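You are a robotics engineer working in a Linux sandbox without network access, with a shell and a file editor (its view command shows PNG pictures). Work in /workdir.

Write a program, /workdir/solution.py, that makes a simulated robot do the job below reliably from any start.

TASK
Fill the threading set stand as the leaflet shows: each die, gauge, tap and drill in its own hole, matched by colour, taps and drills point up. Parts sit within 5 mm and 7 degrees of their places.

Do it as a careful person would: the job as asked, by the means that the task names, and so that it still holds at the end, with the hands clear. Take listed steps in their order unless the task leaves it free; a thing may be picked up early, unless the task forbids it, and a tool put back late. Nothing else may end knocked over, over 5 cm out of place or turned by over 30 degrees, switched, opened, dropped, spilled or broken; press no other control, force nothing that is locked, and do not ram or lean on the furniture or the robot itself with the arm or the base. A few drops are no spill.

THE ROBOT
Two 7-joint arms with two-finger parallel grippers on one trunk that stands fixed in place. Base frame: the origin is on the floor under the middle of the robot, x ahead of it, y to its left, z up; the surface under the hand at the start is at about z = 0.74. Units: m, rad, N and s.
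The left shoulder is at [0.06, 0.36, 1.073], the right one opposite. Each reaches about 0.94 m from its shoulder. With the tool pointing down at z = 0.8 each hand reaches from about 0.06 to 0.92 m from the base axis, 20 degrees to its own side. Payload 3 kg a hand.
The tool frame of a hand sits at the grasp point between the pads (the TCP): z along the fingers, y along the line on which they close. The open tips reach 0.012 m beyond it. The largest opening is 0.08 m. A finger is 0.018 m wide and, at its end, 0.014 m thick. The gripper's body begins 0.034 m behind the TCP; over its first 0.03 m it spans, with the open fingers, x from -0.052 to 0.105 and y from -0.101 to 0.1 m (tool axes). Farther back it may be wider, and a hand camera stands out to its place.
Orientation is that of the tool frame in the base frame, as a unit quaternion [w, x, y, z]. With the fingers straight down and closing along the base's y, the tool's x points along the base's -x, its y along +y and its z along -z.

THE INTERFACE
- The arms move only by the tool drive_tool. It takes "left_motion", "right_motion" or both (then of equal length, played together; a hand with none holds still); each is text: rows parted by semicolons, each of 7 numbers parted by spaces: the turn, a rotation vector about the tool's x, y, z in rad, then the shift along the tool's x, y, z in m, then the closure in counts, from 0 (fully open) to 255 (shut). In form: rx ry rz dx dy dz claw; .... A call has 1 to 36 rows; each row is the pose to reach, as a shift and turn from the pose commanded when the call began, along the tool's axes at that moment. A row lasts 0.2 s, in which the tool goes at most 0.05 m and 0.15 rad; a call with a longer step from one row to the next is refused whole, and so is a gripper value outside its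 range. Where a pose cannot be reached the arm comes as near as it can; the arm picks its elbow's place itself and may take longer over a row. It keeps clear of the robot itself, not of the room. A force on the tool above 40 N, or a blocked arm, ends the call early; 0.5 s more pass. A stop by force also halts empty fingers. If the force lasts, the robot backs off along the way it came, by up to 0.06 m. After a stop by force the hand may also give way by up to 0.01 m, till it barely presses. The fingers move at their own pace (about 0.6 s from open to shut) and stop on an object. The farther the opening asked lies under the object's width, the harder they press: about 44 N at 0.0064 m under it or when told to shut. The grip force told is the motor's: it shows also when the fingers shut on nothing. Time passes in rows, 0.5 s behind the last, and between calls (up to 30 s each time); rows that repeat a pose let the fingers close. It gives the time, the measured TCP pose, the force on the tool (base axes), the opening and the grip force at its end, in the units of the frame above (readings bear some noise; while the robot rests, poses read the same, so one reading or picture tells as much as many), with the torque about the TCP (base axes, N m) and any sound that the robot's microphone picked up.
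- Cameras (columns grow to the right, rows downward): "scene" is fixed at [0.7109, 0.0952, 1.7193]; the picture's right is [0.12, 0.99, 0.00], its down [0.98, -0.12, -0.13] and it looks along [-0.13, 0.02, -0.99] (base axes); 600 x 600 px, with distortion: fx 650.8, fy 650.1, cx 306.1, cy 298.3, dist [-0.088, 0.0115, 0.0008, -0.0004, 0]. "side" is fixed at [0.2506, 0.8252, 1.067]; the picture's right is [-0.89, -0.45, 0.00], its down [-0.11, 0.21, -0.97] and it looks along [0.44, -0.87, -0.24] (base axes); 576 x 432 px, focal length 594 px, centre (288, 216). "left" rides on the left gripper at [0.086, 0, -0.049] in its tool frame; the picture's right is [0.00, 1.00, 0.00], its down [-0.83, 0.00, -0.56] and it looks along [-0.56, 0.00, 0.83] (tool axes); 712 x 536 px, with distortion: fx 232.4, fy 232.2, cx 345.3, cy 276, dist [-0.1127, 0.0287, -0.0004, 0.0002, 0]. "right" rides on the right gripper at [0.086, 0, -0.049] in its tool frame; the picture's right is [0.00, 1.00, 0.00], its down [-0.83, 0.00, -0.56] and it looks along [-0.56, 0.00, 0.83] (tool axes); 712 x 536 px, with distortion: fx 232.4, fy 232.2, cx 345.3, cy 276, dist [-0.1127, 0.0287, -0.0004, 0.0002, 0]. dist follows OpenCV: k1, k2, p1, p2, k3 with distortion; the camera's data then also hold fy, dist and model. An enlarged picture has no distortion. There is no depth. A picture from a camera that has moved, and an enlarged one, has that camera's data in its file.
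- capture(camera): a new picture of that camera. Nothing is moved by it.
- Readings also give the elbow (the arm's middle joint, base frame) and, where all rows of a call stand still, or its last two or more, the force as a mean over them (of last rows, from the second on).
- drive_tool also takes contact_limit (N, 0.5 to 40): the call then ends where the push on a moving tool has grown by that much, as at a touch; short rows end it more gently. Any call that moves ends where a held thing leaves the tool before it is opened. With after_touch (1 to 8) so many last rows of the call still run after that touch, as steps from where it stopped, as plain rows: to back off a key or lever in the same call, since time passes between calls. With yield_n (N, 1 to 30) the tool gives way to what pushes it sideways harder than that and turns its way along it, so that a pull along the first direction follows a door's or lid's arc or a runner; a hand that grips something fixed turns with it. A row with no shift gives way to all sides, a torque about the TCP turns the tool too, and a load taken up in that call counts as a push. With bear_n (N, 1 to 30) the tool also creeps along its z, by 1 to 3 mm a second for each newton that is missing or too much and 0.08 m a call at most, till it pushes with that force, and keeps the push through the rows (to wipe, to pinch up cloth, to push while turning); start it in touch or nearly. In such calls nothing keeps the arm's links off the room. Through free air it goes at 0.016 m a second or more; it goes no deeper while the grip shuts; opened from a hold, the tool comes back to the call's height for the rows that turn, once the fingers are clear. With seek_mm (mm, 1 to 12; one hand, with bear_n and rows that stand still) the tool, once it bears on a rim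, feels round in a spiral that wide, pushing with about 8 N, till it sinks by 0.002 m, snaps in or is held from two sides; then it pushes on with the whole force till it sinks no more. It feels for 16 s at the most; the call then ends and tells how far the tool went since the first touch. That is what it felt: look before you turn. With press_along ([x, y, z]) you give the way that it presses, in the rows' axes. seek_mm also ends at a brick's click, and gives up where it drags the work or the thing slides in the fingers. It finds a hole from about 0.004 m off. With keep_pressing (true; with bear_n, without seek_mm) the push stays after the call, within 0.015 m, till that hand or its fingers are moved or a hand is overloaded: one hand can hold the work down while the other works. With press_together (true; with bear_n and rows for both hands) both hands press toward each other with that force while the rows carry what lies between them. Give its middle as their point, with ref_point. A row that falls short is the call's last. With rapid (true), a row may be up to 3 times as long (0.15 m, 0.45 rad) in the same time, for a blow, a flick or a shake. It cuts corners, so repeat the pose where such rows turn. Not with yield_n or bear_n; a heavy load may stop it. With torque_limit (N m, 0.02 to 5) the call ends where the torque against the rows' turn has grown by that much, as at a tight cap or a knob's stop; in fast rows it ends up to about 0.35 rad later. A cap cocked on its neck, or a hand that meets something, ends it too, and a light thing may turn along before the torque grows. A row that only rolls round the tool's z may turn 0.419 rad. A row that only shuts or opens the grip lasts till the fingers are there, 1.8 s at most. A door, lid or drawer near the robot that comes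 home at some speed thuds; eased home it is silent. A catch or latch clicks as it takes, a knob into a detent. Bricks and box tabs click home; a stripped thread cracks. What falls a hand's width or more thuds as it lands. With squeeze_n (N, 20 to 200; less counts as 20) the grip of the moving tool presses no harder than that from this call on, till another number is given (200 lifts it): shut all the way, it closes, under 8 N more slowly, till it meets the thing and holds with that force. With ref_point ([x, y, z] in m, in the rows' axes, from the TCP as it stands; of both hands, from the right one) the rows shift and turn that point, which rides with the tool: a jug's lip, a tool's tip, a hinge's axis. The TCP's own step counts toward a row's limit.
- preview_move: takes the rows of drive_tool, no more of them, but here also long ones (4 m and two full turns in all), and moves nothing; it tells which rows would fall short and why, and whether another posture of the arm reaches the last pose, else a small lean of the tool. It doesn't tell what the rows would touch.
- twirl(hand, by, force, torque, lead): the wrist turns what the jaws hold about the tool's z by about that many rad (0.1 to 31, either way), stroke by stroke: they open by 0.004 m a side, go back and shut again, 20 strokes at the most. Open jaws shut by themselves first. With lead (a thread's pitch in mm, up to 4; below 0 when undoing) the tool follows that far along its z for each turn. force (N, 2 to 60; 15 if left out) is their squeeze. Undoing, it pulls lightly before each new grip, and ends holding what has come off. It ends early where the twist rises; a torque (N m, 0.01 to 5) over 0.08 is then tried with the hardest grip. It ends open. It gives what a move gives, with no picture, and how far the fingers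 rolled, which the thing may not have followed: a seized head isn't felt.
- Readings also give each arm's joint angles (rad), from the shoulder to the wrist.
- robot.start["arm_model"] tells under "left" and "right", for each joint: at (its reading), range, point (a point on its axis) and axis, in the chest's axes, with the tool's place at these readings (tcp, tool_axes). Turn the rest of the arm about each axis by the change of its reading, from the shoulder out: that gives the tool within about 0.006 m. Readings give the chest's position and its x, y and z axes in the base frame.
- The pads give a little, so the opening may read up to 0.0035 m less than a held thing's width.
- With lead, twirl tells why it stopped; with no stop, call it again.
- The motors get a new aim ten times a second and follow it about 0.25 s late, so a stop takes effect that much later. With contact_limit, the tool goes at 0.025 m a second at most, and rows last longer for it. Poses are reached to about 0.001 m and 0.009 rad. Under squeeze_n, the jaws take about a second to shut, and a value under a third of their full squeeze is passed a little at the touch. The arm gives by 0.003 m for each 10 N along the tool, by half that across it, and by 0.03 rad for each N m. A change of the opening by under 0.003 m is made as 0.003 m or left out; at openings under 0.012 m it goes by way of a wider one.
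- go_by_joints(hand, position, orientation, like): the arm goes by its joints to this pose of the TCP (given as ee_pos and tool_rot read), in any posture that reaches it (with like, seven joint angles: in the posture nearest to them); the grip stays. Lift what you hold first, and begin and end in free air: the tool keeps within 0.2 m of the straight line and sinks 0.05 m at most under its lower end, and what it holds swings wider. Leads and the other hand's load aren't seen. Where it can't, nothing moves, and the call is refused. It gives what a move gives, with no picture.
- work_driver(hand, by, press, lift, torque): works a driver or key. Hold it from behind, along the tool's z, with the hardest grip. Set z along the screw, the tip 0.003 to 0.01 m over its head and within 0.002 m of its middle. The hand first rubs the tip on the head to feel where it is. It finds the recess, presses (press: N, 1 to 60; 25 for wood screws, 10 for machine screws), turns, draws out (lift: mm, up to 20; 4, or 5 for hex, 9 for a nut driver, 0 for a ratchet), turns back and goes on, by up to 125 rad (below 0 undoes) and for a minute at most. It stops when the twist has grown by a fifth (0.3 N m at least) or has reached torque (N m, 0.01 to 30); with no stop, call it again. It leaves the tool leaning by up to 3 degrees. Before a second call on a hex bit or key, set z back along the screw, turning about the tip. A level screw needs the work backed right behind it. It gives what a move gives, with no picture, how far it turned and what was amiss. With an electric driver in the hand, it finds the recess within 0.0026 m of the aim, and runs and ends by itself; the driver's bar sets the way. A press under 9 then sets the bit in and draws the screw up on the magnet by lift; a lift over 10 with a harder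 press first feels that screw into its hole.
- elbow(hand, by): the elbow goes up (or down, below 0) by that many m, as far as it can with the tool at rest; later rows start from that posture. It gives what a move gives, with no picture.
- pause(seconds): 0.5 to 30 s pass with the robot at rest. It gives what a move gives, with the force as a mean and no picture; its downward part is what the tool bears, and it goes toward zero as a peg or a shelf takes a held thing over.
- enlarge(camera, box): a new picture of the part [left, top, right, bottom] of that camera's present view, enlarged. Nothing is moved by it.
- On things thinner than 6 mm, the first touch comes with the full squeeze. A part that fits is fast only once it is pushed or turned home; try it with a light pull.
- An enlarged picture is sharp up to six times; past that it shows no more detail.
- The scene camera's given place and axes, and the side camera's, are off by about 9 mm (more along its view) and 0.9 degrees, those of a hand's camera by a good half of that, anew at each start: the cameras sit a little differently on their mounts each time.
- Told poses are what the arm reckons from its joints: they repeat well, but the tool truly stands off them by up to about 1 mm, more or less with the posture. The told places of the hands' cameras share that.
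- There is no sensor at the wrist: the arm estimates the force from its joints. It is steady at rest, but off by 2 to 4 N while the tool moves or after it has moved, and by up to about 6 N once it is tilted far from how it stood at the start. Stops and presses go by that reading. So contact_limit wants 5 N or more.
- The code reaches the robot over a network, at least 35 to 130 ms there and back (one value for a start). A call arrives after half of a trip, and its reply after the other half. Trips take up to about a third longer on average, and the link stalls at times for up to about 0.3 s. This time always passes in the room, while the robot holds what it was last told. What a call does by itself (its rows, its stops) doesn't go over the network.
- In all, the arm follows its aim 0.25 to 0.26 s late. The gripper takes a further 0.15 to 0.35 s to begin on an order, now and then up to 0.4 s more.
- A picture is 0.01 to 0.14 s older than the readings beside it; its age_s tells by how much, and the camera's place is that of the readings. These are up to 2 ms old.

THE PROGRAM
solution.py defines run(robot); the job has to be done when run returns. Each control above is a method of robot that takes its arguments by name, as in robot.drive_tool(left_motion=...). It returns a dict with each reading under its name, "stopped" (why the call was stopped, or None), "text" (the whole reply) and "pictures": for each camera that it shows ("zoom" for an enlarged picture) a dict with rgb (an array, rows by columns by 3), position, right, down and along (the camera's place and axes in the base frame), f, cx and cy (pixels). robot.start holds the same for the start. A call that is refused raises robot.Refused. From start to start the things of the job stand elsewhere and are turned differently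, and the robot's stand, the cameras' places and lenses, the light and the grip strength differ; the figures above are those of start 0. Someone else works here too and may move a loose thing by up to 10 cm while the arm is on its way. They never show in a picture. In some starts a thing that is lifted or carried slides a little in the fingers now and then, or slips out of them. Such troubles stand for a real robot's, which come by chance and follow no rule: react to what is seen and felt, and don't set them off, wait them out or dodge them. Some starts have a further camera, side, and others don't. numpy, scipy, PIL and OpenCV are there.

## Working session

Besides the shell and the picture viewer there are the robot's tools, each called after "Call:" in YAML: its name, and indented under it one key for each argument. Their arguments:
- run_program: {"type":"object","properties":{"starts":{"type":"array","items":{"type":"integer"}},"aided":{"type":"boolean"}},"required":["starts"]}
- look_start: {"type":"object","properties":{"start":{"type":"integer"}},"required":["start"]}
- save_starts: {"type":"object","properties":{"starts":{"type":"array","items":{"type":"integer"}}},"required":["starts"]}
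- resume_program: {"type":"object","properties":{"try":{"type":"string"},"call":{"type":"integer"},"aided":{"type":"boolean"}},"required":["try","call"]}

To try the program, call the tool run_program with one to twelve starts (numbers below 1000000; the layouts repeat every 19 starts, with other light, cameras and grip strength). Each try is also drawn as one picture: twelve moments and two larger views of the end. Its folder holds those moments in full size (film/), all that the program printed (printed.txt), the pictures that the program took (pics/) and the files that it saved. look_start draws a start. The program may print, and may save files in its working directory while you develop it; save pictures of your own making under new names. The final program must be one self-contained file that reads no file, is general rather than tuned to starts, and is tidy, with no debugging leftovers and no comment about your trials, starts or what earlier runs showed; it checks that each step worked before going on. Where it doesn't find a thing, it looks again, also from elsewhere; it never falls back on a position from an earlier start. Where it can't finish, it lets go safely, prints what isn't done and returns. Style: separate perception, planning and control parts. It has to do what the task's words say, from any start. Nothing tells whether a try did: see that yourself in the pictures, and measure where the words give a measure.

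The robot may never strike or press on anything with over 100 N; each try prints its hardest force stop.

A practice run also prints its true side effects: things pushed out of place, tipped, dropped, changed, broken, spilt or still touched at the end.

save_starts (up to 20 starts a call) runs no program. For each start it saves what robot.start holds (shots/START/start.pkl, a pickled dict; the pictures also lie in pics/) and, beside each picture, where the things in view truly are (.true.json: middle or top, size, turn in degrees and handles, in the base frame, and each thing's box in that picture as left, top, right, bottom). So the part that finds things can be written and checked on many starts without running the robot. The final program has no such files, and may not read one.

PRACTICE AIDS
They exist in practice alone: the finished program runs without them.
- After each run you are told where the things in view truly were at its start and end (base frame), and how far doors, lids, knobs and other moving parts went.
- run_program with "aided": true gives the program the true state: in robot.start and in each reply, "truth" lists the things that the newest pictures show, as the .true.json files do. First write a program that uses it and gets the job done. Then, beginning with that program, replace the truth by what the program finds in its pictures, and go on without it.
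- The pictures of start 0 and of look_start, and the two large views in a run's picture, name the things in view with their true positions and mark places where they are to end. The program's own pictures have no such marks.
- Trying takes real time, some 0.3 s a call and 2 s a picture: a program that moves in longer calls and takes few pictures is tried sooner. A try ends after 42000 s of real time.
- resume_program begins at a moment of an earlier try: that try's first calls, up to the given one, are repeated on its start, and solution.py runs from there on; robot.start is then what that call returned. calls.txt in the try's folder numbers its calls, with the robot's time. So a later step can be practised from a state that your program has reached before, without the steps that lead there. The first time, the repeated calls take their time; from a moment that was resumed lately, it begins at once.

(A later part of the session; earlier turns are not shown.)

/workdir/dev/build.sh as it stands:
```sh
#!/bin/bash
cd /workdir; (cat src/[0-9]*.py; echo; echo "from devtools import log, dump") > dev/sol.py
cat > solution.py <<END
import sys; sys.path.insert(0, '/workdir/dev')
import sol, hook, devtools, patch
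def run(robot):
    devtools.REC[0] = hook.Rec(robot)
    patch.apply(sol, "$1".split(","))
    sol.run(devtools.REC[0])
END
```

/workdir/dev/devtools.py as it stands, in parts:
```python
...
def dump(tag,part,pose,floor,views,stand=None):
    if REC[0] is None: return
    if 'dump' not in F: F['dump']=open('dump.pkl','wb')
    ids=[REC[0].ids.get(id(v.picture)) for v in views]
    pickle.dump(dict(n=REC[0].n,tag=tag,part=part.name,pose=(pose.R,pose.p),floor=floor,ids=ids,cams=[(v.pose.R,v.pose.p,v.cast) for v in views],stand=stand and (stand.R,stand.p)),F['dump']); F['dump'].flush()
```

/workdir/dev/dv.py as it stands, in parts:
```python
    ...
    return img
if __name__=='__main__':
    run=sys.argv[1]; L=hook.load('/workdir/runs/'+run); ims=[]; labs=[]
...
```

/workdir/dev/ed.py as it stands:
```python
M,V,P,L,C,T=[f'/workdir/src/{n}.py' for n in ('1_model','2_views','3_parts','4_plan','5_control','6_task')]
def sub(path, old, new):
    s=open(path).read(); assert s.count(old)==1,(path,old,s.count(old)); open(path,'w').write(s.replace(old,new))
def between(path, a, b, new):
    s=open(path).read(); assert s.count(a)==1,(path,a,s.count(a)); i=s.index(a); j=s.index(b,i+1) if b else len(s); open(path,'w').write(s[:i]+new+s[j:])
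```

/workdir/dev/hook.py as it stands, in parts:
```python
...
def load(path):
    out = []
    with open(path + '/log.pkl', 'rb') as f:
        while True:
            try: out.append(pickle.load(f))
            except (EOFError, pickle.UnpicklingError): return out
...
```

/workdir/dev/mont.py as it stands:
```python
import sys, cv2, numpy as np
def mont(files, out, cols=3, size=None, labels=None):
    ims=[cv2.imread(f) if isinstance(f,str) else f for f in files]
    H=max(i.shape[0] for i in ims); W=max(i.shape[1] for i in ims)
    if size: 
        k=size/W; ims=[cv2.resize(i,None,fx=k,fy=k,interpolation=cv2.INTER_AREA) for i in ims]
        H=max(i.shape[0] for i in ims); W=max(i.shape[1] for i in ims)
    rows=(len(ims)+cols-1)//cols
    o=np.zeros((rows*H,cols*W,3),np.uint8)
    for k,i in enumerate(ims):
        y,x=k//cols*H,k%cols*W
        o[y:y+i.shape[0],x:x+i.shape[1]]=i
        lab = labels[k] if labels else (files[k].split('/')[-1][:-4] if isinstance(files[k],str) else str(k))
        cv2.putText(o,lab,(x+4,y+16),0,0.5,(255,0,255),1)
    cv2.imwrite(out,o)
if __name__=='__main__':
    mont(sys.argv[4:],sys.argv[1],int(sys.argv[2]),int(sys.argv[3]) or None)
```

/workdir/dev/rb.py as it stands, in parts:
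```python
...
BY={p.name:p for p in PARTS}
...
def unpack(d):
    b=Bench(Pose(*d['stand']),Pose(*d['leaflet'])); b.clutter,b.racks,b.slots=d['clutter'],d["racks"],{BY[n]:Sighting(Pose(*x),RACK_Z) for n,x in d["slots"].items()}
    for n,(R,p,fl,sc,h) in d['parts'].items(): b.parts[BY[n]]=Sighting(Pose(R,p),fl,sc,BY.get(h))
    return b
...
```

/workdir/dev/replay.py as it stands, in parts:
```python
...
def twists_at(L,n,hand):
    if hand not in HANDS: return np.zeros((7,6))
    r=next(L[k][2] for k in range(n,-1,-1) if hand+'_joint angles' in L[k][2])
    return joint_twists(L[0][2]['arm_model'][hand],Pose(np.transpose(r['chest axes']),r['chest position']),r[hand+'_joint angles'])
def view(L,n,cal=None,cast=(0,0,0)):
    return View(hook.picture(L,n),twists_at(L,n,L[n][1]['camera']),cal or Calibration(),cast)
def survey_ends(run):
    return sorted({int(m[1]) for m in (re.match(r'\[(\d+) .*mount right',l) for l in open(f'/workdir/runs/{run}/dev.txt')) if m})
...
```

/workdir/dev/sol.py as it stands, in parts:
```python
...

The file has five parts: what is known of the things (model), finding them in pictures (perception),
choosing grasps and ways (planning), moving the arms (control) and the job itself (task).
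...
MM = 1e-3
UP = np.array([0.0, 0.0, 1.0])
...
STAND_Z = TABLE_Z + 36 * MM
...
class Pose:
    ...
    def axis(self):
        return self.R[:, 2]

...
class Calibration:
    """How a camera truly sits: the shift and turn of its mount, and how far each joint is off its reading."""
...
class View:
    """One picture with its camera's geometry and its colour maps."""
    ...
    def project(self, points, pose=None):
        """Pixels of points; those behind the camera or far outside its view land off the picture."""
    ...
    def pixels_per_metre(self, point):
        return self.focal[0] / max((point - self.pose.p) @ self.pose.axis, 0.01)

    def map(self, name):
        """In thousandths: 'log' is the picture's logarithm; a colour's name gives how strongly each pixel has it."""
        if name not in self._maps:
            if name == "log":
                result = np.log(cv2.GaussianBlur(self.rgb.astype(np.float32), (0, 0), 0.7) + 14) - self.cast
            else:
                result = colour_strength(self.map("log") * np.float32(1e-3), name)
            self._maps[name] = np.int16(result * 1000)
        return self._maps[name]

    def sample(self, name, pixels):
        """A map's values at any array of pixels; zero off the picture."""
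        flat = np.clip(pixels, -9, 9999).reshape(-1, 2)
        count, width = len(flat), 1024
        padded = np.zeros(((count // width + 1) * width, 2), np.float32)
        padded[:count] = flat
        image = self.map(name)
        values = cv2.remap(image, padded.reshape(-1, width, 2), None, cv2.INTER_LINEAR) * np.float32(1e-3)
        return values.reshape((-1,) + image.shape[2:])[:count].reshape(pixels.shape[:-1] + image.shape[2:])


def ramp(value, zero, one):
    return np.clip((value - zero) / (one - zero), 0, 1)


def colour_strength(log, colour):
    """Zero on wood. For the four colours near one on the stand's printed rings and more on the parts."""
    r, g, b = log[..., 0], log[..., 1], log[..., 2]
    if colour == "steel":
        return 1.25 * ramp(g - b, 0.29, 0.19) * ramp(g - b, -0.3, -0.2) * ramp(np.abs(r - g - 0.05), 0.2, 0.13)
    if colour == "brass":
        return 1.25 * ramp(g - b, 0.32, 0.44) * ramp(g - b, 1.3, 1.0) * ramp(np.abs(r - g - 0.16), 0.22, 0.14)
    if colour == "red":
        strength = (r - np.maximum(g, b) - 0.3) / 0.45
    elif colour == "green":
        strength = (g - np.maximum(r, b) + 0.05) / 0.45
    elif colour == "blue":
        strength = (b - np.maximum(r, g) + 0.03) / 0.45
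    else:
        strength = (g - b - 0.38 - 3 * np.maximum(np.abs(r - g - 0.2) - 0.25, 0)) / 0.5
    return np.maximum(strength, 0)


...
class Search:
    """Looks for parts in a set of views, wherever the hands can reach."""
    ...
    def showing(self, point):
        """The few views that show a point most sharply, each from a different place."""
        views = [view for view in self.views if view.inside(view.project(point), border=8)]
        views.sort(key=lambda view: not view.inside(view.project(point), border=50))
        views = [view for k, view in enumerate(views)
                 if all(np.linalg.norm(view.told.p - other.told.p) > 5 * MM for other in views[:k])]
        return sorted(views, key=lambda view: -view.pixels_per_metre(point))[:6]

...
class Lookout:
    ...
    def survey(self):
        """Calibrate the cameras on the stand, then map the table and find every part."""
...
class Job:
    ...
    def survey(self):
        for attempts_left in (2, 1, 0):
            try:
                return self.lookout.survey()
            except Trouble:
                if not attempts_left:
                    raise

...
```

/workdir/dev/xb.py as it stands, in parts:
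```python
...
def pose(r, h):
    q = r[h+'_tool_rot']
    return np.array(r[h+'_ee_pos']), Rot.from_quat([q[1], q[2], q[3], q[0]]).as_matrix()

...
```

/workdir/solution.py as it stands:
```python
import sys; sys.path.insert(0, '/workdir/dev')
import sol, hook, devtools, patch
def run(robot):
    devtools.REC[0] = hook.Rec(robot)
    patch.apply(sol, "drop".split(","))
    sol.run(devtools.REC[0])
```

Call:
run_program:
  starts: [1,2,4,6]
  aided: true

```text
start 1: the program ran to its end; ended at 5606 s after 5219 calls; force stops 0; side effects: set drill on the floor; picture: runs/022_start1/film.png
truly, at the start (base frame, m): threading set stand middle [0.631, 0.014, 0.758], turned 167.0 degrees; yellow-banded round die middle [0.551, -0.219, 0.77], turned -84.0 degrees; thread plug gauge middle [0.649, 0.203, 0.779], turned -98.0 degrees; yellow-banded thread tap middle [0.727, -0.225, 0.78], turned -84.0 degrees; yellow-banded drill bit middle [0.764, 0.188, 0.798], turned -98.0 degrees; blue-banded round die middle [0.595, 0.237, 0.771], turned -98.0 degrees; thread plug gauge middle [0.669, -0.232, 0.781], turned -84.0 degrees; blue-banded thread tap middle [0.713, 0.247, 0.784], turned -98.0 degrees; blue-banded drill bit middle [0.778, -0.167, 0.802], turned -84.0 degrees; red-banded round die middle [0.537, 0.245, 0.773], turned -98.0 degrees; thread plug gauge middle [0.663, -0.18, 0.783], turned -84.0 degrees; red-banded thread tap middle [0.706, 0.196, 0.788], turned -98.0 degrees; red-banded drill bit middle [0.784, -0.219, 0.81], turned -84.0 degrees; green-banded round die middle [0.608, -0.212, 0.775], turned -84.0 degrees; thread plug gauge middle [0.656, 0.255, 0.785], turned -98.0 degrees; green-banded thread tap middle [0.721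, -0.174, 0.795], turned -84.0 degrees
truly, at the end (base frame, m): threading set stand middle [0.631, 0.014, 0.758], turned 167.0 degrees; yellow-banded round die middle [0.727, 0.044, 0.776], turned -32.0 degrees; thread plug gauge middle [0.715, -0.004, 0.789], turned -134.0 degrees; yellow-banded thread tap middle [0.707, -0.041, 0.79], turned -66.0 degrees; yellow-banded drill bit middle [0.669, -0.013, 0.779], turned 160.0 degrees; blue-banded round die middle [0.672, 0.058, 0.776], turned -133.0 degrees; thread plug gauge middle [0.66, 0.009, 0.791], turned -34.0 degrees; blue-banded thread tap middle [0.651, -0.027, 0.794], turned -168.0 degrees; blue-banded drill bit middle [0.642, -0.064, 0.812], turned -76.0 degrees; red-banded round die middle [0.614, 0.072, 0.778], turned -73.0 degrees; thread plug gauge middle [0.603, 0.022, 0.793], turned -160.0 degrees; red-banded thread tap middle [0.594, -0.015, 0.798], turned -169.0 degrees; red-banded drill bit middle [0.387, -0.064, 0.005], turned -160.0 degrees; green-banded round die middle [0.559, 0.085, 0.78], turned 6.0 degrees; thread plug gauge middle [0.547, 0.036, 0.795], turned -87.0 degrees; green-banded thread tap middle [0.538, -0.001, 0.805], turned -18.0 degrees
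yellow die: it is no longer in the fingers
green gauge: it is no longer in the fingers
green gauge: the arm was stopped on its way
blue gauge: it is no longer in the fingers
yellow tap: it is no longer in the fingers
yellow tap: it is not where it was seen
yellow tap: it is no longer in the fingers
red drill: it is no longer in the fingers
red drill: the fingers did not get hold of it
red drill: the fingers did not get hold of it
red drill: the fingers did not get hold of it
red drill: the fingers did not get hold of it
red drill: the fingers did not get hold of it
red drill: the fingers did not get hold of it
red drill: the fingers did not get hold of it
red drill: the fingers did not get hold of it
red drill: the fingers did not get hold of it
red drill: the fingers did not get hold of it
red drill: the fingers did not get hold of it
red drill: the fingers did not get hold of it
red drill: the fingers did not get hold of it
yellow drill: it is no longer in the fingers
Not in their holes: yellow drill, red drill

start 2: the program ran to its end; ended at 1439 s after 1427 calls; force stops 0; side effects: none; picture: runs/022_start2/film.png
truly, at the start (base frame, m): threading set stand middle [0.689, 0.01, 0.758], turned -81.0 degrees; yellow-banded round die middle [0.526, -0.222, 0.77], turned -92.0 degrees; thread plug gauge middle [0.584, 0.207, 0.779], turned -96.0 degrees; yellow-banded thread tap middle [0.699, -0.253, 0.78], turned -92.0 degrees; yellow-banded drill bit middle [0.7, 0.195, 0.798], turned -96.0 degrees; blue-banded round die middle [0.529, 0.239, 0.771], turned -96.0 degrees; thread plug gauge middle [0.641, -0.252, 0.781], turned -92.0 degrees; blue-banded thread tap middle [0.647, 0.253, 0.784], turned -96.0 degrees; blue-banded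 drill bit middle [0.759, -0.203, 0.802], turned -92.0 degrees; red-banded round die middle [0.472, 0.245, 0.773], turned -96.0 degrees; thread plug gauge middle [0.643, -0.2, 0.783], turned -92.0 degrees; red-banded thread tap middle [0.642, 0.201, 0.788], turned -96.0 degrees; red-banded drill bit middle [0.757, -0.255, 0.81], turned -92.0 degrees; green-banded round die middle [0.584, -0.224, 0.775], turned -92.0 degrees; thread plug gauge middle [0.59, 0.259, 0.785], turned -96.0 degrees; green-banded thread tap middle [0.701, -0.201, 0.795], turned -92.0 degrees
truly, at the end (base frame, m): threading set stand middle [0.688, 0.01, 0.758], turned -81.0 degrees; yellow-banded round die middle [0.624, 0.088, 0.776], turned -67.0 degrees; thread plug gauge middle [0.674, 0.096, 0.789], turned -131.0 degrees; yellow-banded thread tap middle [0.699, 0.022, 0.78], turned -170.0 degrees; yellow-banded drill bit middle [0.747, 0.107, 0.808], turned -94.0 degrees; blue-banded round die middle [0.632, 0.031, 0.776], turned -145.0 degrees; thread plug gauge middle [0.682, 0.038, 0.791], turned -101.0 degrees; blue-banded thread tap middle [0.719, 0.044, 0.794], turned 156.0 degrees; blue-banded drill bit middle [0.756, 0.05, 0.812], turned 50.0 degrees; red-banded round die middle [0.642, -0.026, 0.778], turned -116.0 degrees; thread plug gauge middle [0.691, -0.019, 0.793], turned -165.0 degrees; red-banded thread tap middle [0.698, 0.15, 0.746], turned -67.0 degrees; red-banded drill bit middle [0.744, 0.0, 0.781], turned 10.0 degrees; green-banded round die middle [0.65, -0.084, 0.78], turned 3.0 degrees; thread plug gauge middle [0.699, -0.076, 0.795], turned -140.0 degrees; green-banded thread tap middle [0.736, -0.071, 0.805], turned 37.0 degrees
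yellow die: it is no longer in the fingers
green gauge: it is no longer in the fingers
yellow tap: it is no longer in the fingers
red tap: it is no longer in the fingers
green tap: it is no longer in the fingers
green tap: it is not seen where it was put
red drill: it is no longer in the fingers
Not in their holes: yellow tap, red tap, red drill

start 4: the program ran to its end; ended at 1336 s after 1413 calls; force stops 0; side effects: none; picture: runs/022_start4/film.png
truly, at the start (base frame, m): threading set stand middle [0.587, -0.005, 0.758], turned -175.0 degrees; yellow-banded round die middle [0.487, -0.198, 0.77], turned -90.0 degrees; thread plug gauge middle [0.567, 0.163, 0.779], turned -82.0 degrees; yellow-banded thread tap middle [0.661, -0.224, 0.78], turned -90.0 degrees; yellow-banded drill bit middle [0.682, 0.18, 0.798], turned -82.0 degrees; blue-banded round die middle [0.506, 0.18, 0.771], turned -82.0 degrees; thread plug gauge middle [0.603, -0.224, 0.781], turned -90.0 degrees; blue-banded thread tap middle [0.617, 0.223, 0.784], turned -82.0 degrees; blue-banded drill bit middle [0.719, -0.173, 0.802], turned -90.0 degrees; red-banded round die middle [0.449, 0.172, 0.773], turned -82.0 degrees; thread plug gauge middle [0.603, -0.172, 0.783], turned -90.0 degrees; red-banded thread tap middle [0.624, 0.172, 0.788], turned -82.0 degrees; red-banded drill bit middle [0.719, -0.225, 0.81], turned -90.0 degrees; green-banded round die middle [0.545, -0.198, 0.775], turned -90.0 degrees; thread plug gauge middle [0.743, 0.196, 0.779], turned 135.0 degrees; green-banded thread tap middle [0.661, -0.172, 0.795], turned -90.0 degrees
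truly, at the end (base frame, m): threading set stand middle [0.587, -0.005, 0.758], turned -175.0 degrees; yellow-banded round die middle [0.67, 0.054, 0.776], turned -92.0 degrees; thread plug gauge middle [0.674, 0.004, 0.789], turned -16.0 degrees; yellow-banded thread tap middle [0.677, -0.033, 0.79], turned -40.0 degrees; yellow-banded drill bit middle [0.68, -0.071, 0.808], turned -98.0 degrees; blue-banded round die middle [0.612, 0.049, 0.776], turned -132.0 degrees; thread plug gauge middle [0.665, -0.122, 0.747], turned 124.0 degrees; blue-banded thread tap middle [0.619, -0.039, 0.794], turned -120.0 degrees; blue-banded drill bit middle [0.622, -0.076, 0.812], turned -85.0 degrees; red-banded round die middle [0.553, 0.044, 0.778], turned -32.0 degrees; thread plug gauge middle [0.558, -0.005, 0.793], turned -70.0 degrees; red-banded thread tap middle [0.574, 0.114, 0.746], turned 108.0 degrees; red-banded drill bit middle [0.56, -0.042, 0.781], turned 25.0 degrees; green-banded round die middle [0.496, 0.039, 0.78], turned -177.0 degrees; thread plug gauge middle [0.5, -0.011, 0.795], turned 36.0 degrees; green-banded thread tap middle [0.503, -0.048, 0.805], turned 25.0 degrees
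green die: it is no longer in the fingers
yellow die: it is no longer in the fingers
blue gauge: it is no longer in the fingers
green tap: it is no longer in the fingers
red tap: it is no longer in the fingers
red drill: it is no longer in the fingers
Not in their holes: blue gauge, red tap, red drill

start 6: the program ran to its end; ended at 1323 s after 1586 calls; force stops 0; side effects: none; picture: runs/022_start6/film.png
truly, at the start (base frame, m): threading set stand middle [0.672, 0.022, 0.758], turned 88.0 degrees; yellow-banded round die middle [0.539, -0.177, 0.77], turned -105.0 degrees; thread plug gauge middle [0.646, 0.21, 0.779], turned -92.0 degrees; yellow-banded thread tap middle [0.7, -0.247, 0.78], turned -105.0 degrees; yellow-banded drill bit middle [0.762, 0.207, 0.798], turned -92.0 degrees; blue-banded round die middle [0.589, 0.238, 0.771], turned -92.0 degrees; thread plug gauge middle [0.644, -0.232, 0.781], turned -105.0 degrees; blue-banded thread tap middle [0.705, 0.261, 0.784], turned -92.0 degrees; blue-banded drill bit middle [0.77, -0.212, 0.802], turned -105.0 degrees; red-banded round die middle [0.531, 0.24, 0.773], turned -92.0 degrees; thread plug gauge middle [0.658, -0.182, 0.783], turned -105.0 degrees; red-banded thread tap middle [0.704, 0.209, 0.788], turned -92.0 degrees; red-banded drill bit middle [0.757, -0.262, 0.81], turned -105.0 degrees; green-banded round die middle [0.595, -0.192, 0.775], turned -105.0 degrees; thread plug gauge middle [0.647, 0.262, 0.785], turned -92.0 degrees; green-banded thread tap middle [0.714, -0.197, 0.795], turned -105.0 degrees
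truly, at the end (base frame, m): threading set stand middle [0.672, 0.022, 0.758], turned 88.0 degrees; yellow-banded round die middle [0.722, -0.067, 0.776], turned -74.0 degrees; thread plug gauge middle [0.671, -0.064, 0.789], turned -139.0 degrees; yellow-banded thread tap middle [0.633, -0.063, 0.79], turned -111.0 degrees; yellow-banded drill bit middle [0.596, -0.063, 0.808], turned -102.0 degrees; blue-banded round die middle [0.723, -0.008, 0.776], turned -148.0 degrees; thread plug gauge middle [0.674, -0.007, 0.791], turned -105.0 degrees; blue-banded thread tap middle [0.633, -0.01, 0.781], turned 3.0 degrees; blue-banded drill bit middle [0.786, -0.154, 0.76], turned 6.0 degrees; red-banded round die middle [0.725, 0.05, 0.778], turned -37.0 degrees; thread plug gauge middle [0.675, 0.051, 0.793], turned -140.0 degrees; red-banded thread tap middle [0.637, 0.053, 0.798], turned -105.0 degrees; red-banded drill bit middle [0.6, 0.053, 0.82], turned -79.0 degrees; green-banded round die middle [0.727, 0.108, 0.78], turned 68.0 degrees; thread plug gauge middle [0.676, 0.109, 0.795], turned -125.0 degrees; green-banded thread tap middle [0.638, 0.11, 0.805], turned -94.0 degrees
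green die: the fingers did not get hold of it
green die: it is no longer in the fingers
yellow die: it is no longer in the fingers
blue gauge: it is no longer in the fingers
yellow tap: it is no longer in the fingers
blue tap: it is no longer in the fingers
red tap: it is no longer in the fingers
blue drill: it is no longer in the fingers
Not in their holes: blue tap, blue drill
```

```bash
cd /workdir; for r in 1 2 4 6; do echo == $r; grep -E "DROPPED|  at |NO WAY|TROUBLE|STOPPED|down|VIA" runs/022_start$r/dev.txt | cut -c1-125 | awk '{k=$0; sub(/^\[[0-9]+ [0-9]+s\] /,"",k); if (!(k in s) || k ~ /TROUBLE/ && k !~ /hold of|no longer/) print; s[k]=1}' | grep -v "no longer" | head -48; done
```

```text
== 1
[125 133s] DROPPED yellow die [ 595.32 -153.13  874.52]
[200 188s]   at yellow die [ 551.2 -221.2  766. ] [-0.  0.  1.] 0.766
[346 337s] DROPPED green gauge [543.54  37.61 909.09]
[422 397s]   at green gauge [546.16  80.88 800.64] [ 0.01 -0.98 -0.19] 0.0
[440 419s] STOPPED left [ -1.68   1.39  13.16   1.69  28.48 -21.12] None
[453 432s] TROUBLE green gauge the arm was stopped on its way
[616 572s] DROPPED blue gauge [663.19 -51.08 900.14]
[702 638s]   at blue gauge [671.74 -82.15 777.3 ] [-0.14 -0.01  0.99] 0.0
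[811 747s] DROPPED yellow tap [707.99 -45.9  905.47]
[886 800s]   at yellow tap [ 577.76 -343.92  743.55] [-0.  0.  1.] 0.766
[890 805s] TROUBLE yellow tap it is not where it was seen
[974 871s]   at yellow tap [715.03 -88.7  771.14] [-0.29  0.9   0.32] 0.0
[975 876s] leg yellow tap right 6.1 tilt 0 VIA [0. 1. 0.]
[980 884s] leg yellow tap right 6.5 tilt 0 VIA [ 0.71 -0.71  0.  ]
[996 897s] STOPPED right [ -65.45  -65.1  -151.02   -2.62   -5.35 1751.81] stopped in row 7 (right hand): the held thing left
[1071 953s]   at yellow tap [ 394.83 -133.08  746.52] [-0.32  0.95 -0.07] 0.0
[1228 1120s] DROPPED red drill [589.78 -51.95 964.68]
[1457 1340s]   at red drill [ 799.9  -411.01  786.87] [-0.98 -0.07 -0.2 ] 0.0
[1458 1345s] leg red drill right 9.0 tilt 0 VIA [ 0.71 -0.71  0.  ]
[1468 1353s] TROUBLE red drill the fingers did not get hold of it
[1675 1553s] down -9.2 [ 1.5 -0.6  0.3]
[1910 1783s] down -8.8 [1.2 0.2 2.1]
[2118 1977s] down -8.9 [ 1.7 -1.1  3. ]
[2329 2178s] down -6.7 [-0.3 -1.   0.7]
[2539 2381s] down -5.6 [ 0.6 -1.4  4.8]
[2758 2591s] down -6.0 [ 1.6 -0.4  2.5]
[2977 2788s] down -7.7 [ 0.6 -0.9  2.4]
[3188 2978s] down -8.1 [-0.4 -0.6  1.2]
[3404 3173s] STOPPED right [-1.15  1.16 -8.92  1.8  -1.88  4.85] None
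[3606 3349s]   at red drill [ 799.22 -404.57  778.9 ] [-0.98 -0.16 -0.07] 0.0
[3621 3367s] down -1.0 [ 0.9 -1.5  3.2]
[3837 3563s]   at red drill [ 799.15 -409.02  784.79] [-0.98 -0.15 -0.1 ] 0.0
[4321 4039s] DROPPED yellow drill [698.02 -74.49 975.1 ]
[4553 4281s]   at yellow drill [688.18  38.57 779.75] [-0.34 -0.94 -0.  ] 0.0
[4553 4284s] NO WAY yellow drill
== 2
[182 197s] DROPPED yellow die [622.8   87.37 865.51]
[255 255s]   at yellow die [624.7   88.25 771.25] [ 0.   -0.01  1.  ] 0.776
[306 310s] DROPPED green gauge [602.06 221.48 946.8 ]
[377 362s]   at green gauge [590.05 258.31 746.52] [ 0. -0.  1.] 0.766
[496 491s] DROPPED yellow tap [709.43  63.06 959.56]
[596 580s]   at yellow tap [696.44  41.27 792.68] [ 0.13 -0.9  -0.42] 0.0
[596 582s] NO WAY yellow tap
[645 641s] DROPPED red tap [681.41 103.74 974.33]
[726 716s]   at red tap [708.5  158.83 745.35] [-0.89 -0.46  0.02] 0.0
[726 716s]   at yellow tap [705.11 -11.69 771.99] [-0.16  0.95  0.28] 0.0
[726 723s] NO WAY red tap
[743 741s] DROPPED green tap [ 706.88 -180.13  941.29]
[827 815s]   at green tap [ 706.4  -198.13  768.47] [-0.07  0.24  0.97] 0.0
[893 927s] TROUBLE green tap it is not seen where it was put
[1027 1070s] DROPPED red drill [763.34 -37.24 961.1 ]
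[1111 1139s]   at red drill [756.07 -65.54 781.73] [-0.17  0.99 -0.01] 0.0
[1111 1149s] NO WAY red drill
== 4
[187 201s] DROPPED green die [ 537.14 -158.81  869.61]
[265 259s]   at green die [ 545.11 -198.72  766.03] [-0.  0.  1.] 0.766
[345 331s] DROPPED yellow die [669.89  53.78 866.14]
[423 390s]   at yellow die [661.33  38.41 776.36] [-0.06  0.02  1.  ] 0.0
[571 539s] DROPPED blue gauge [610.96 -75.93 900.96]
[649 596s]   at blue gauge [ 636.2  -141.33  746.43] [0.83 0.56 0.02] 0.0
[649 598s] NO WAY blue gauge
[664 624s] DROPPED green tap [ 575.14 -104.07  941.05]
[742 681s]   at green tap [ 397.73 -369.05  749.6 ] [-0.87  0.49 -0.07] 0.0
[745 702s] leg green tap left 7.0 tilt 0 VIA [0. 1. 0.]
[859 831s] DROPPED red tap [601.79  93.05 961.2 ]
[947 899s]   at red tap [614.14 131.43 739.22] [-0.87 -0.45  0.22] 0.0
[947 905s] NO WAY red tap
[955 913s] down -0.3 [ 0.8 -0.5  1.1]
[1000 977s] DROPPED red drill [563.9  -81.19 962.86]
[1076 1034s]   at red drill [ 587.57 -101.55  781.5 ] [-0.42  0.91  0.01] 0.0
[1076 1048s] NO WAY red drill
== 6
[113 110s] down -11.5 [-0.5 -0.4  0.2]
[114 112s] TROUBLE green die the fingers did not get hold of it
[202 184s] STOPPED left [ -124.05  -227.48     0.63     0.21    -1.86 -1389.31] stopped in row 6 (left hand): the held thing 
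[276 238s]   at green die [ 597.9  -168.3   766.25] [-0.  0.  1.] 0.766
[327 286s] DROPPED yellow die [ 600.13 -139.15  874.58]
[400 335s]   at yellow die [ 541.74 -175.85  766.02] [0. 0. 1.] 0.766
[478 415s] DROPPED blue gauge [635.04 -74.06 919.44]
[553 466s]   at blue gauge [ 608.49 -116.55  740.64] [0. 0. 1.] 0.74
[765 682s] STOPPED right [ -86.62   20.73  100.04   -5.24   16.7  -113.08] stopped in row 5 (right hand): the held thing left
[842 737s]   at yellow tap [519.39 -50.34 744.29] [ 0.46 -0.89 -0.02] 0.0
[843 743s] leg yellow tap right 7.2 tilt 0 VIA [1. 0. 0.]
[920 813s] DROPPED blue tap [636.39  -5.4  920.48]
[1008 883s]   at blue tap [630.18  29.66 785.67] [ 0.06 -0.99 -0.14] 0.0
[1008 886s] NO WAY blue tap
[1023 900s] DROPPED red tap [648.35 155.38 929.75]
[1099 952s]   at red tap [703.5  208.79 744.3 ] [-0.  0.  1.] 0.766
[1184 1055s] DROPPED blue drill [ 769.94 -212.18  981.21]
[1260 1106s]   at blue drill [ 764.73 -205.28  777.48] [ 0.37  0.88 -0.3 ] 0.0
[1260 1116s] NO WAY blue drill
```

```bash
cd /workdir/dev && cat > endview.py <<'E'
"""endview.py RUN... : the last scene zoom of the stand, from the last survey"""
from rb import *
from mont import mont
ims=[]
for run in sys.argv[1:]:
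    L=hook.load('/workdir/runs/'+run); n=[n for n in range(len(L)) if L[n][0]=='capture' and L[n][1]['camera']=='scene'][-1]
    v=view(L,n); b=unpack(pickle.load(open(sorted(__import__('glob').glob(f'/workdir/runs/{run}/bench_*.pkl'),key=lambda f:int(f.split('_')[-1][:-4]))[-1],'rb')))
    c=v.project(b.stand.p).astype(int); im=np.pad(v.rgb[:,:,::-1],((200,200),(200,200),(0,0)))[c[1]+200-190:c[1]+200+190,c[0]+200-190:c[0]+200+190]
    ims.append(cv2.resize(im,(760,760),interpolation=cv2.INTER_CUBIC)); del L
mont(ims,'/workdir/v/a.png',2,None,sys.argv[1:])
E
python endview.py 022_start1 022_start2 022_start4 022_start6
```

```text
(no output)
```

View /workdir/v/a.png

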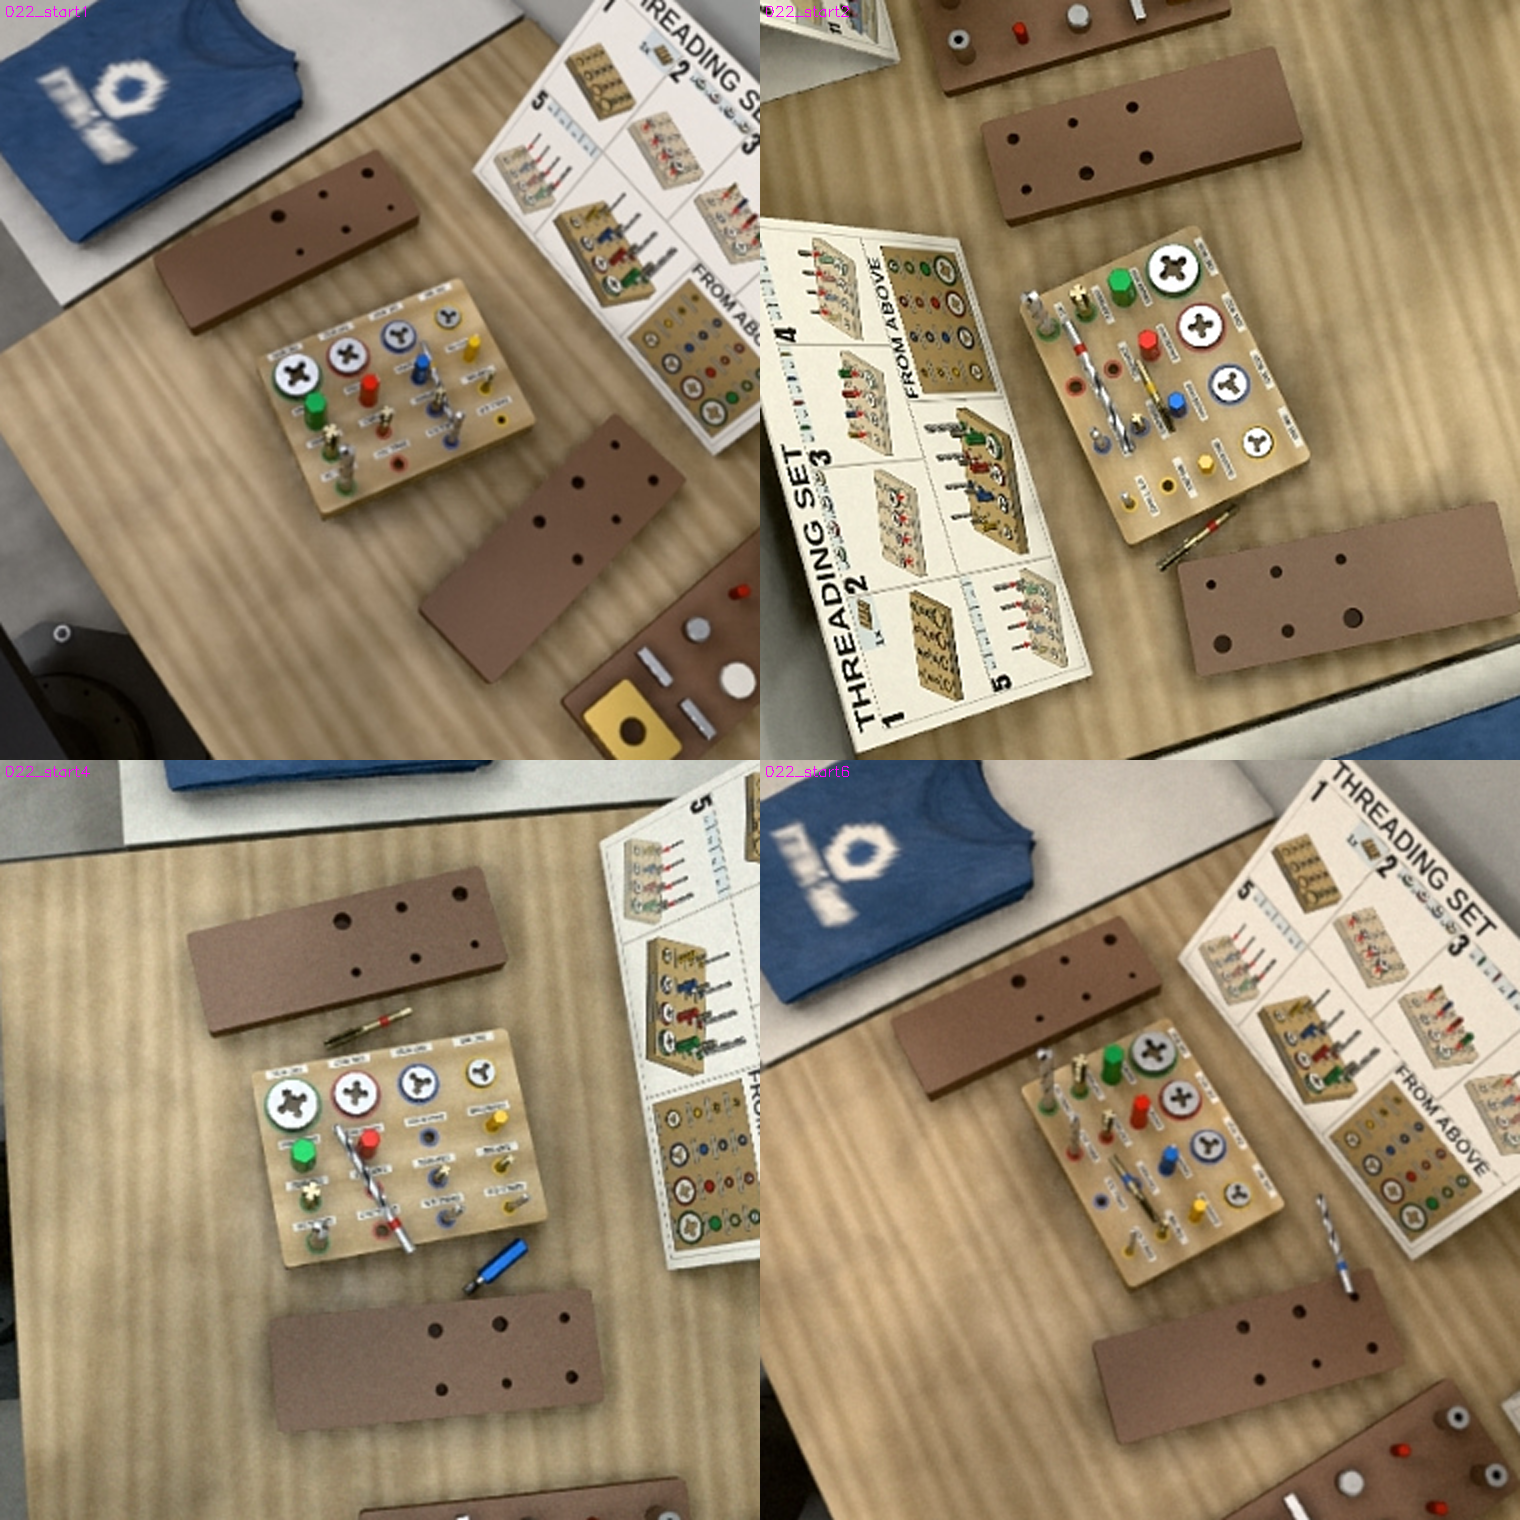

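```bash
cd /workdir/dev && cat > fallen.py <<'E'
"""Cases of fallen parts: views, bench and truth, cached small."""
from rb import *
from dv import draw
from mont import mont
import glob
def truth_of(L,n,part,near=None):
    for k in range(n,n-90,-1):
        T=L[k][2].get('truth') or []
        c=[t for t in T if part.kind in t['name'].replace('bit','') and (abs(max(t['size'])-part.length)<.002 if part.kind=='gauge' else part.colour in t['name']) and ('band' in t['name'] or 'plug' in t['name'])]
        if c: return c[0]
def make(run,items):
    L=hook.load('/workdir/runs/'+run); ends=survey_ends(run)
    for n,name in items:
        end=max(e for e in ends if e<=n); St,V,cal,miss,leaf=survey(L,end)
        cast={L[k][1]['camera']:None for k in range(end-70,end) if L[k][0]=='enlarge'}
        ids=[k for k in range([k for k in range(end,end-110,-1) if L[k][0]=='capture'][8],end+1) if L[k][0]=='enlarge' and L[k-1][0]!='capture']
        for k,v in zip(ids,V): cast[L[k][1]['camera']]=v.cast
        more=[k for k in range(end+1,n+1) if L[k][0]=='enlarge'][:12]
        pics=[(next(iter(L[k][2]['pictures'].values())),twists_at(L,k,L[k][1]['camera']),cal[L[k][1]['camera']].mount,cal[L[k][1]['camera']].joints,cast[L[k][1]['camera']]) for k in ids+more]
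        pickle.dump(dict(pics=pics,first=len(ids),bench=pickle.load(open(f'/workdir/runs/{run}/bench_{n}.pkl','rb')),name=name,truth=truth_of(L,end,BY[name])),open(f'/workdir/dev/cases/{run}_{n}.pkl','wb'))
def load(f):
    d=pickle.load(open(f,'rb'))
    V=[View({**p,'rgb':cv2.imdecode(p['jpg'],1)},tw,Calibration(m,j),c) for p,tw,m,j,c in d['pics']]
    return V,d['first'],unpack(d['bench']),BY[d['name']],d['truth']
CASES=lambda:sorted(glob.glob('/workdir/dev/cases/*.pkl'))
if __name__=='__main__':
    os.makedirs('cases',exist_ok=True)
    make('022_start1',[(422,'green gauge'),(702,'blue gauge'),(886,'yellow tap'),(974,'yellow tap'),(1071,'yellow tap'),(1457,'red drill'),(4553,'yellow drill')])
    make('022_start2',[(596,'yellow tap'),(726,'red tap'),(827,'green tap'),(1111,'red drill')])
    make('022_start4',[(649,'blue gauge'),(742,'green tap'),(947,'red tap'),(1076,'red drill')])
    make('022_start6',[(842,'yellow tap'),(1008,'blue tap'),(1260,'blue drill')])
E
python fallen.py && cat > t44.py <<'E'
from fallen import *
for f in CASES():
    V,first,b,part,t=load(f); s=b.parts.get(part)
    print(f[19:-4].ljust(16),part.name.ljust(13),len(V)-first,'%.2f'%s.score,s.pose(UP*part.length/2)*1000,'yaw %.0f tilt %.0f'%(np.degrees(np.arctan2(*s.pose.axis[1::-1])),np.degrees(s.pose.lean)),'|',t and (np.array(t['centre'])*1000,t['yaw'],t.get('tilt'),t.get('foot_top_z')))
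E
python t44.py
```

```text
022_start1_1071  yellow tap    0 0.83 [383.48 -99.01 744.08] yaw 108 tilt 94 | (array([ 383., -100.,  744.]), 19.0, 90, [0.739, 0.749])
022_start1_1457  red drill     12 0.52 [ 734.87 -415.88  773.88] yaw -176 tilt 101 | (array([387., -64.,   5.]), -160.0, 90, [-0.002, 0.012])
022_start1_422   green gauge   0 0.89 [546.45  42.58 793.24] yaw -90 tilt 101 | (array([546.,  42., 793.]), 160.0, 100, [0.772, 0.814])
022_start1_4553  yellow drill  12 0.81 [669.78 -12.73 779.74] yaw -110 tilt 90 | (array([669., -13., 779.]), 160.0, 90, [0.775, 0.784])
022_start1_702   blue gauge    3 0.68 [666.97 -82.48 811.97] yaw -176 tilt 8 | (array([663., -83., 811.]), -33.0, 0, [0.776, 0.846])
022_start1_886   yellow tap    0 0.66 [ 577.76 -343.92  779.55] yaw 163 tilt 0 | (array([705., -56., 780.]), 15.0, 90, [0.775, 0.785])
022_start1_974   yellow tap    3 0.82 [704.76 -56.15 782.58] yaw 108 tilt 71 | (array([705., -56., 780.]), 15.0, 90, [0.775, 0.785])
022_start2_1111  red drill     3 0.85 [744.71  -0.02 781.03] yaw 100 tilt 91 | (array([744.,   0., 781.]), 10.0, 90, [0.775, 0.788])
022_start2_596   yellow tap    9 0.63 [701.17   8.88 777.69] yaw -82 tilt 115 | (array([699.,  22., 780.]), -170.0, 90, [0.776, 0.784])
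022_start2_726   red tap       3 0.80 [668.89 138.56 746.1 ] yaw -153 tilt 89 | (array([698., 152., 746.]), -67.0, 89, [0.736, 0.755])
022_start2_827   green tap     3 0.69 [ 702.86 -185.91  817.86] yaw 106 tilt 14 | (array([ 704., -191.,  817.]), -77.0, 0, [0.766, 0.868])
022_start4_1076  red drill     0 0.90 [559.91 -41.08 781.85] yaw 115 tilt 90 | (array([560., -42., 781.]), 25.0, 90, [0.774, 0.788])
022_start4_649   blue gauge    0 0.84 [ 665.21 -121.76  747.04] yaw 34 tilt 89 | (array([ 665., -122.,  747.]), 124.0, 90, [0.737, 0.757])
022_start4_742   green tap     0 0.77 [ 353.35 -344.15  746.25] yaw 151 tilt 94 | (array([ 354., -345.,  748.]), 62.0, 89, [0.735, 0.76])
022_start4_947   red tap       3 0.77 [575.57 111.51 749.  ] yaw -153 tilt 77 | (array([574., 114., 746.]), 108.0, 89, [0.738, 0.753])
022_start6_1008  blue tap      3 0.74 [632.73  -9.85 779.98] yaw -86 tilt 98 | (array([633., -10., 781.]), 3.0, 90, [0.775, 0.787])
022_start6_1260  blue drill    0 0.88 [ 786.66 -154.06  759.67] yaw 67 tilt 108 | (array([ 786., -154.,  760.]), 6.0, 106, [0.738, 0.782])
022_start6_842   yellow tap    0 0.84 [536.13 -82.2  743.67] yaw -62 tilt 91 | (array([536., -82., 744.]), -152.0, 90, [0.739, 0.749])
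```

```bash
cd /workdir/dev && cat > t45.py <<'E'
from fallen import *
ims=[]
for c in sys.argv[1:]:
    V,first,b,part,t=load(f'cases/022_start{c}.pkl'); s=b.parts[part]; mid=np.array(t['centre'])
    S=Search(V,b.stand,b.leaflet)
    for v in S.showing(s.pose(UP*part.paint_height))[:6]:
        h=int(0.075*v.pixels_per_metre(mid)); p=v.project(mid).astype(int)+400
        im=np.pad(v.rgb[:,:,::-1],((400,400),(400,400),(0,0))); br=np.pad(np.uint8(np.clip(v.map('brass')/1250*255,0,255)),400)
        ims.append(np.vstack([cv2.resize(im[p[1]-h:p[1]+h,p[0]-h:p[0]+h],(260,260)),cv2.cvtColor(cv2.resize(br[p[1]-h:p[1]+h,p[0]-h:p[0]+h],(260,260)),cv2.COLOR_GRAY2BGR)]))
mont(ims,'/workdir/v/a.png',6)
E
python t45.py 2_726 2_596 4_947
```

```text
(no output)
```

View /workdir/v/a.png

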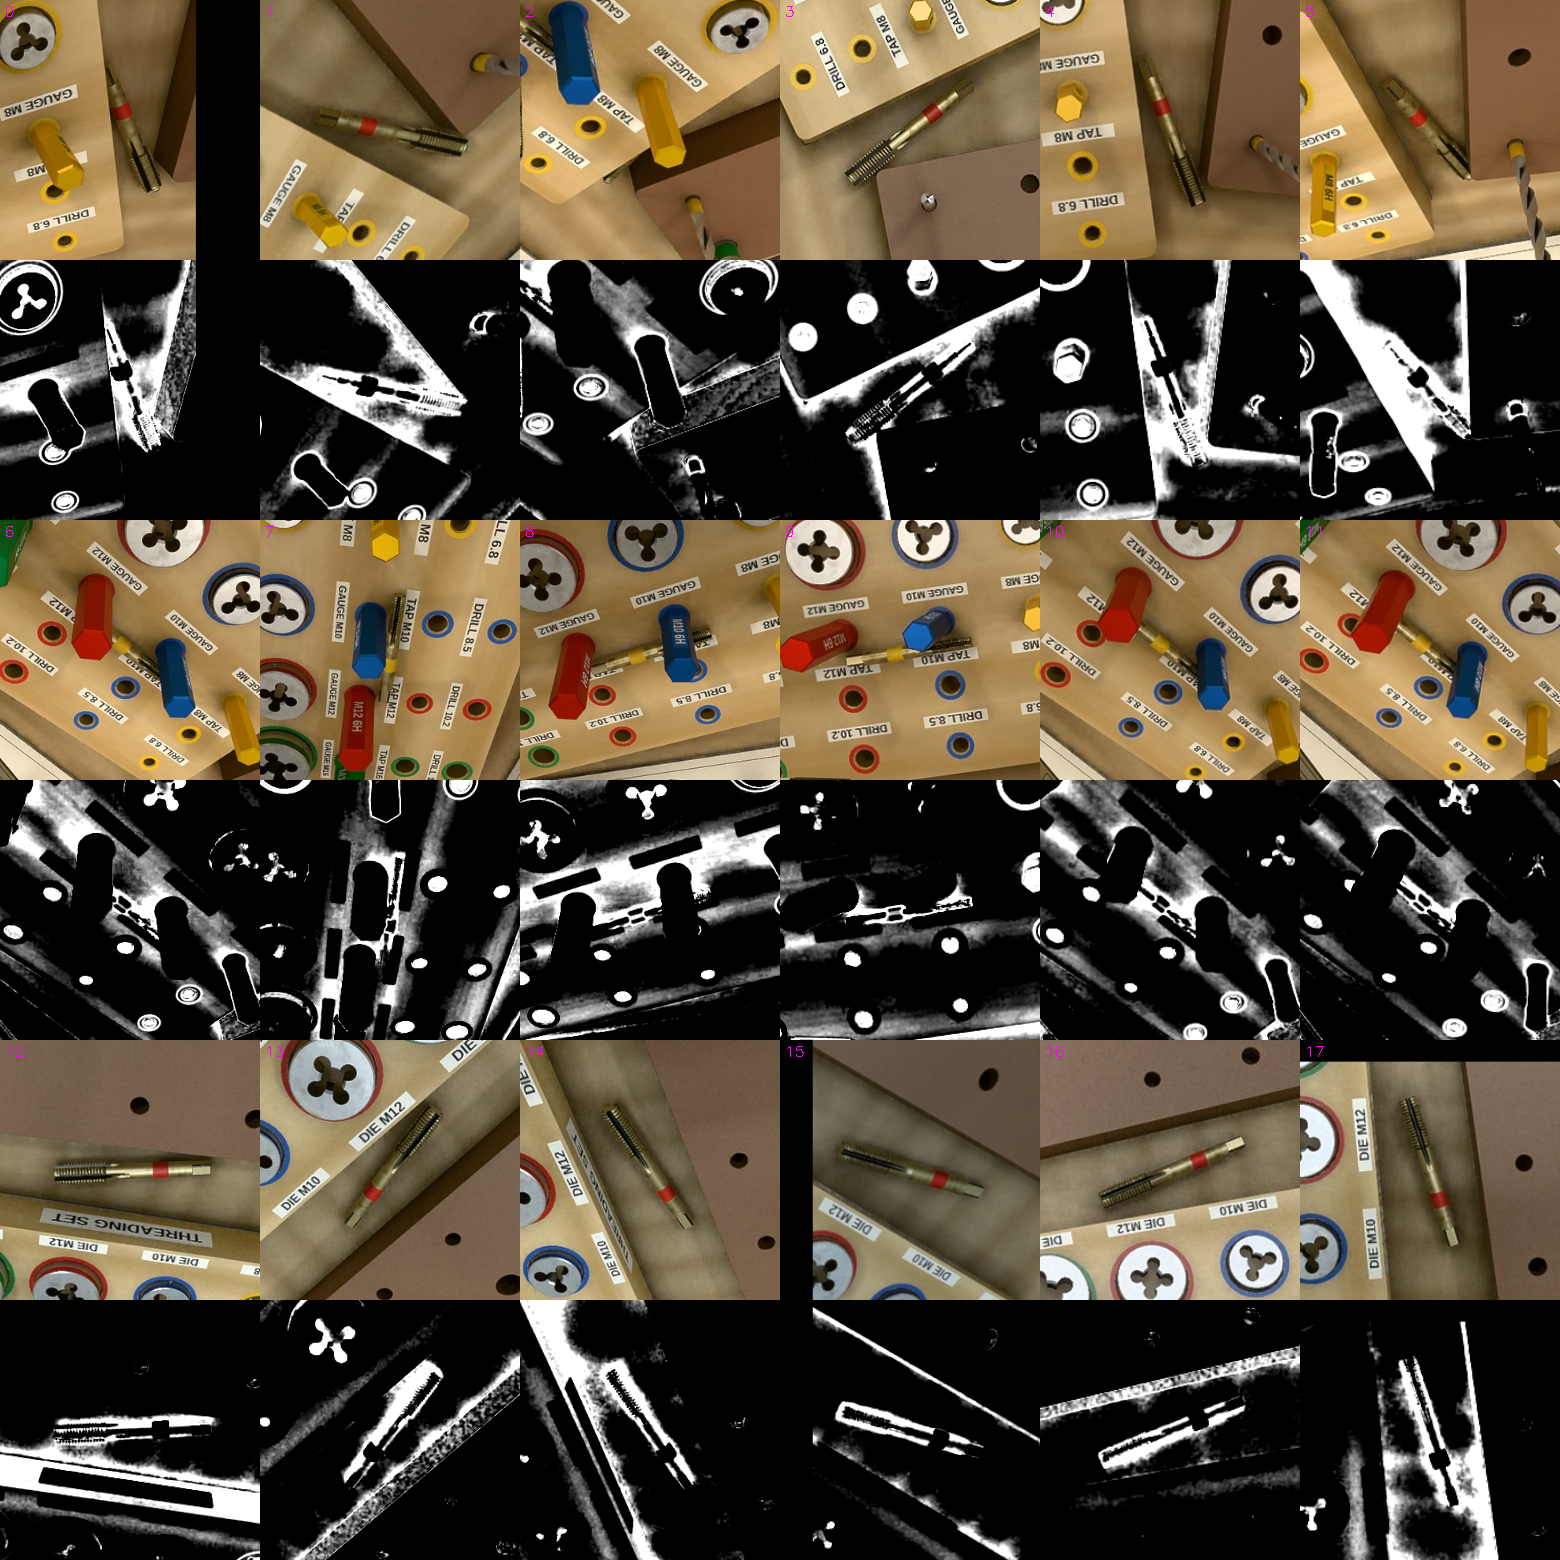

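```bash
cd /workdir/dev && cat > e9.py <<'E'
from ed import *
sub(V,'''                result = colour_strength(self.map("log") * np.float32(1e-3), name)
''','''                log = self.map("log") * np.float32(1e-3)
                result = colour_strength(log, name) * (self.glint(log) if name == "brass" else 1)
''')
sub(V,'''    def sample(self, name, pixels):''','''    def glint(self, log):
        """How much the brightness varies within a few mm, which is all that tells brass from shaded wood."""
        distance = max(self.pose.p[2] - STAND_Z, 0.1) / max(-self.pose.axis[2], 0.5)
        window = np.ones((2 * int(np.clip(1.5 * MM * self.focal[0] / distance + 0.5, 1, 15)) + 1,) * 2)
        return ramp(cv2.morphologyEx(log[..., 1], cv2.MORPH_GRADIENT, window), 0.15, 0.45)

    def sample(self, name, pixels):''')
sub(V,'''1.25 * ramp(g - b, 0.32, 0.44) * ramp(g - b, 1.3, 1.0) * ramp(np.abs(r - g - 0.16), 0.22, 0.14)''',
'''1.25 * ramp(g - b, 0.08, 0.18) * ramp(g - b, 0.9, 0.7) * ramp(np.abs(r - g - 0.08), 0.22, 0.14)''')
E
python e9.py && cd .. && bash dev/build.sh drop && cd dev && python t45.py 2_726 2_596 6_1008
```

```text
(no output)
```

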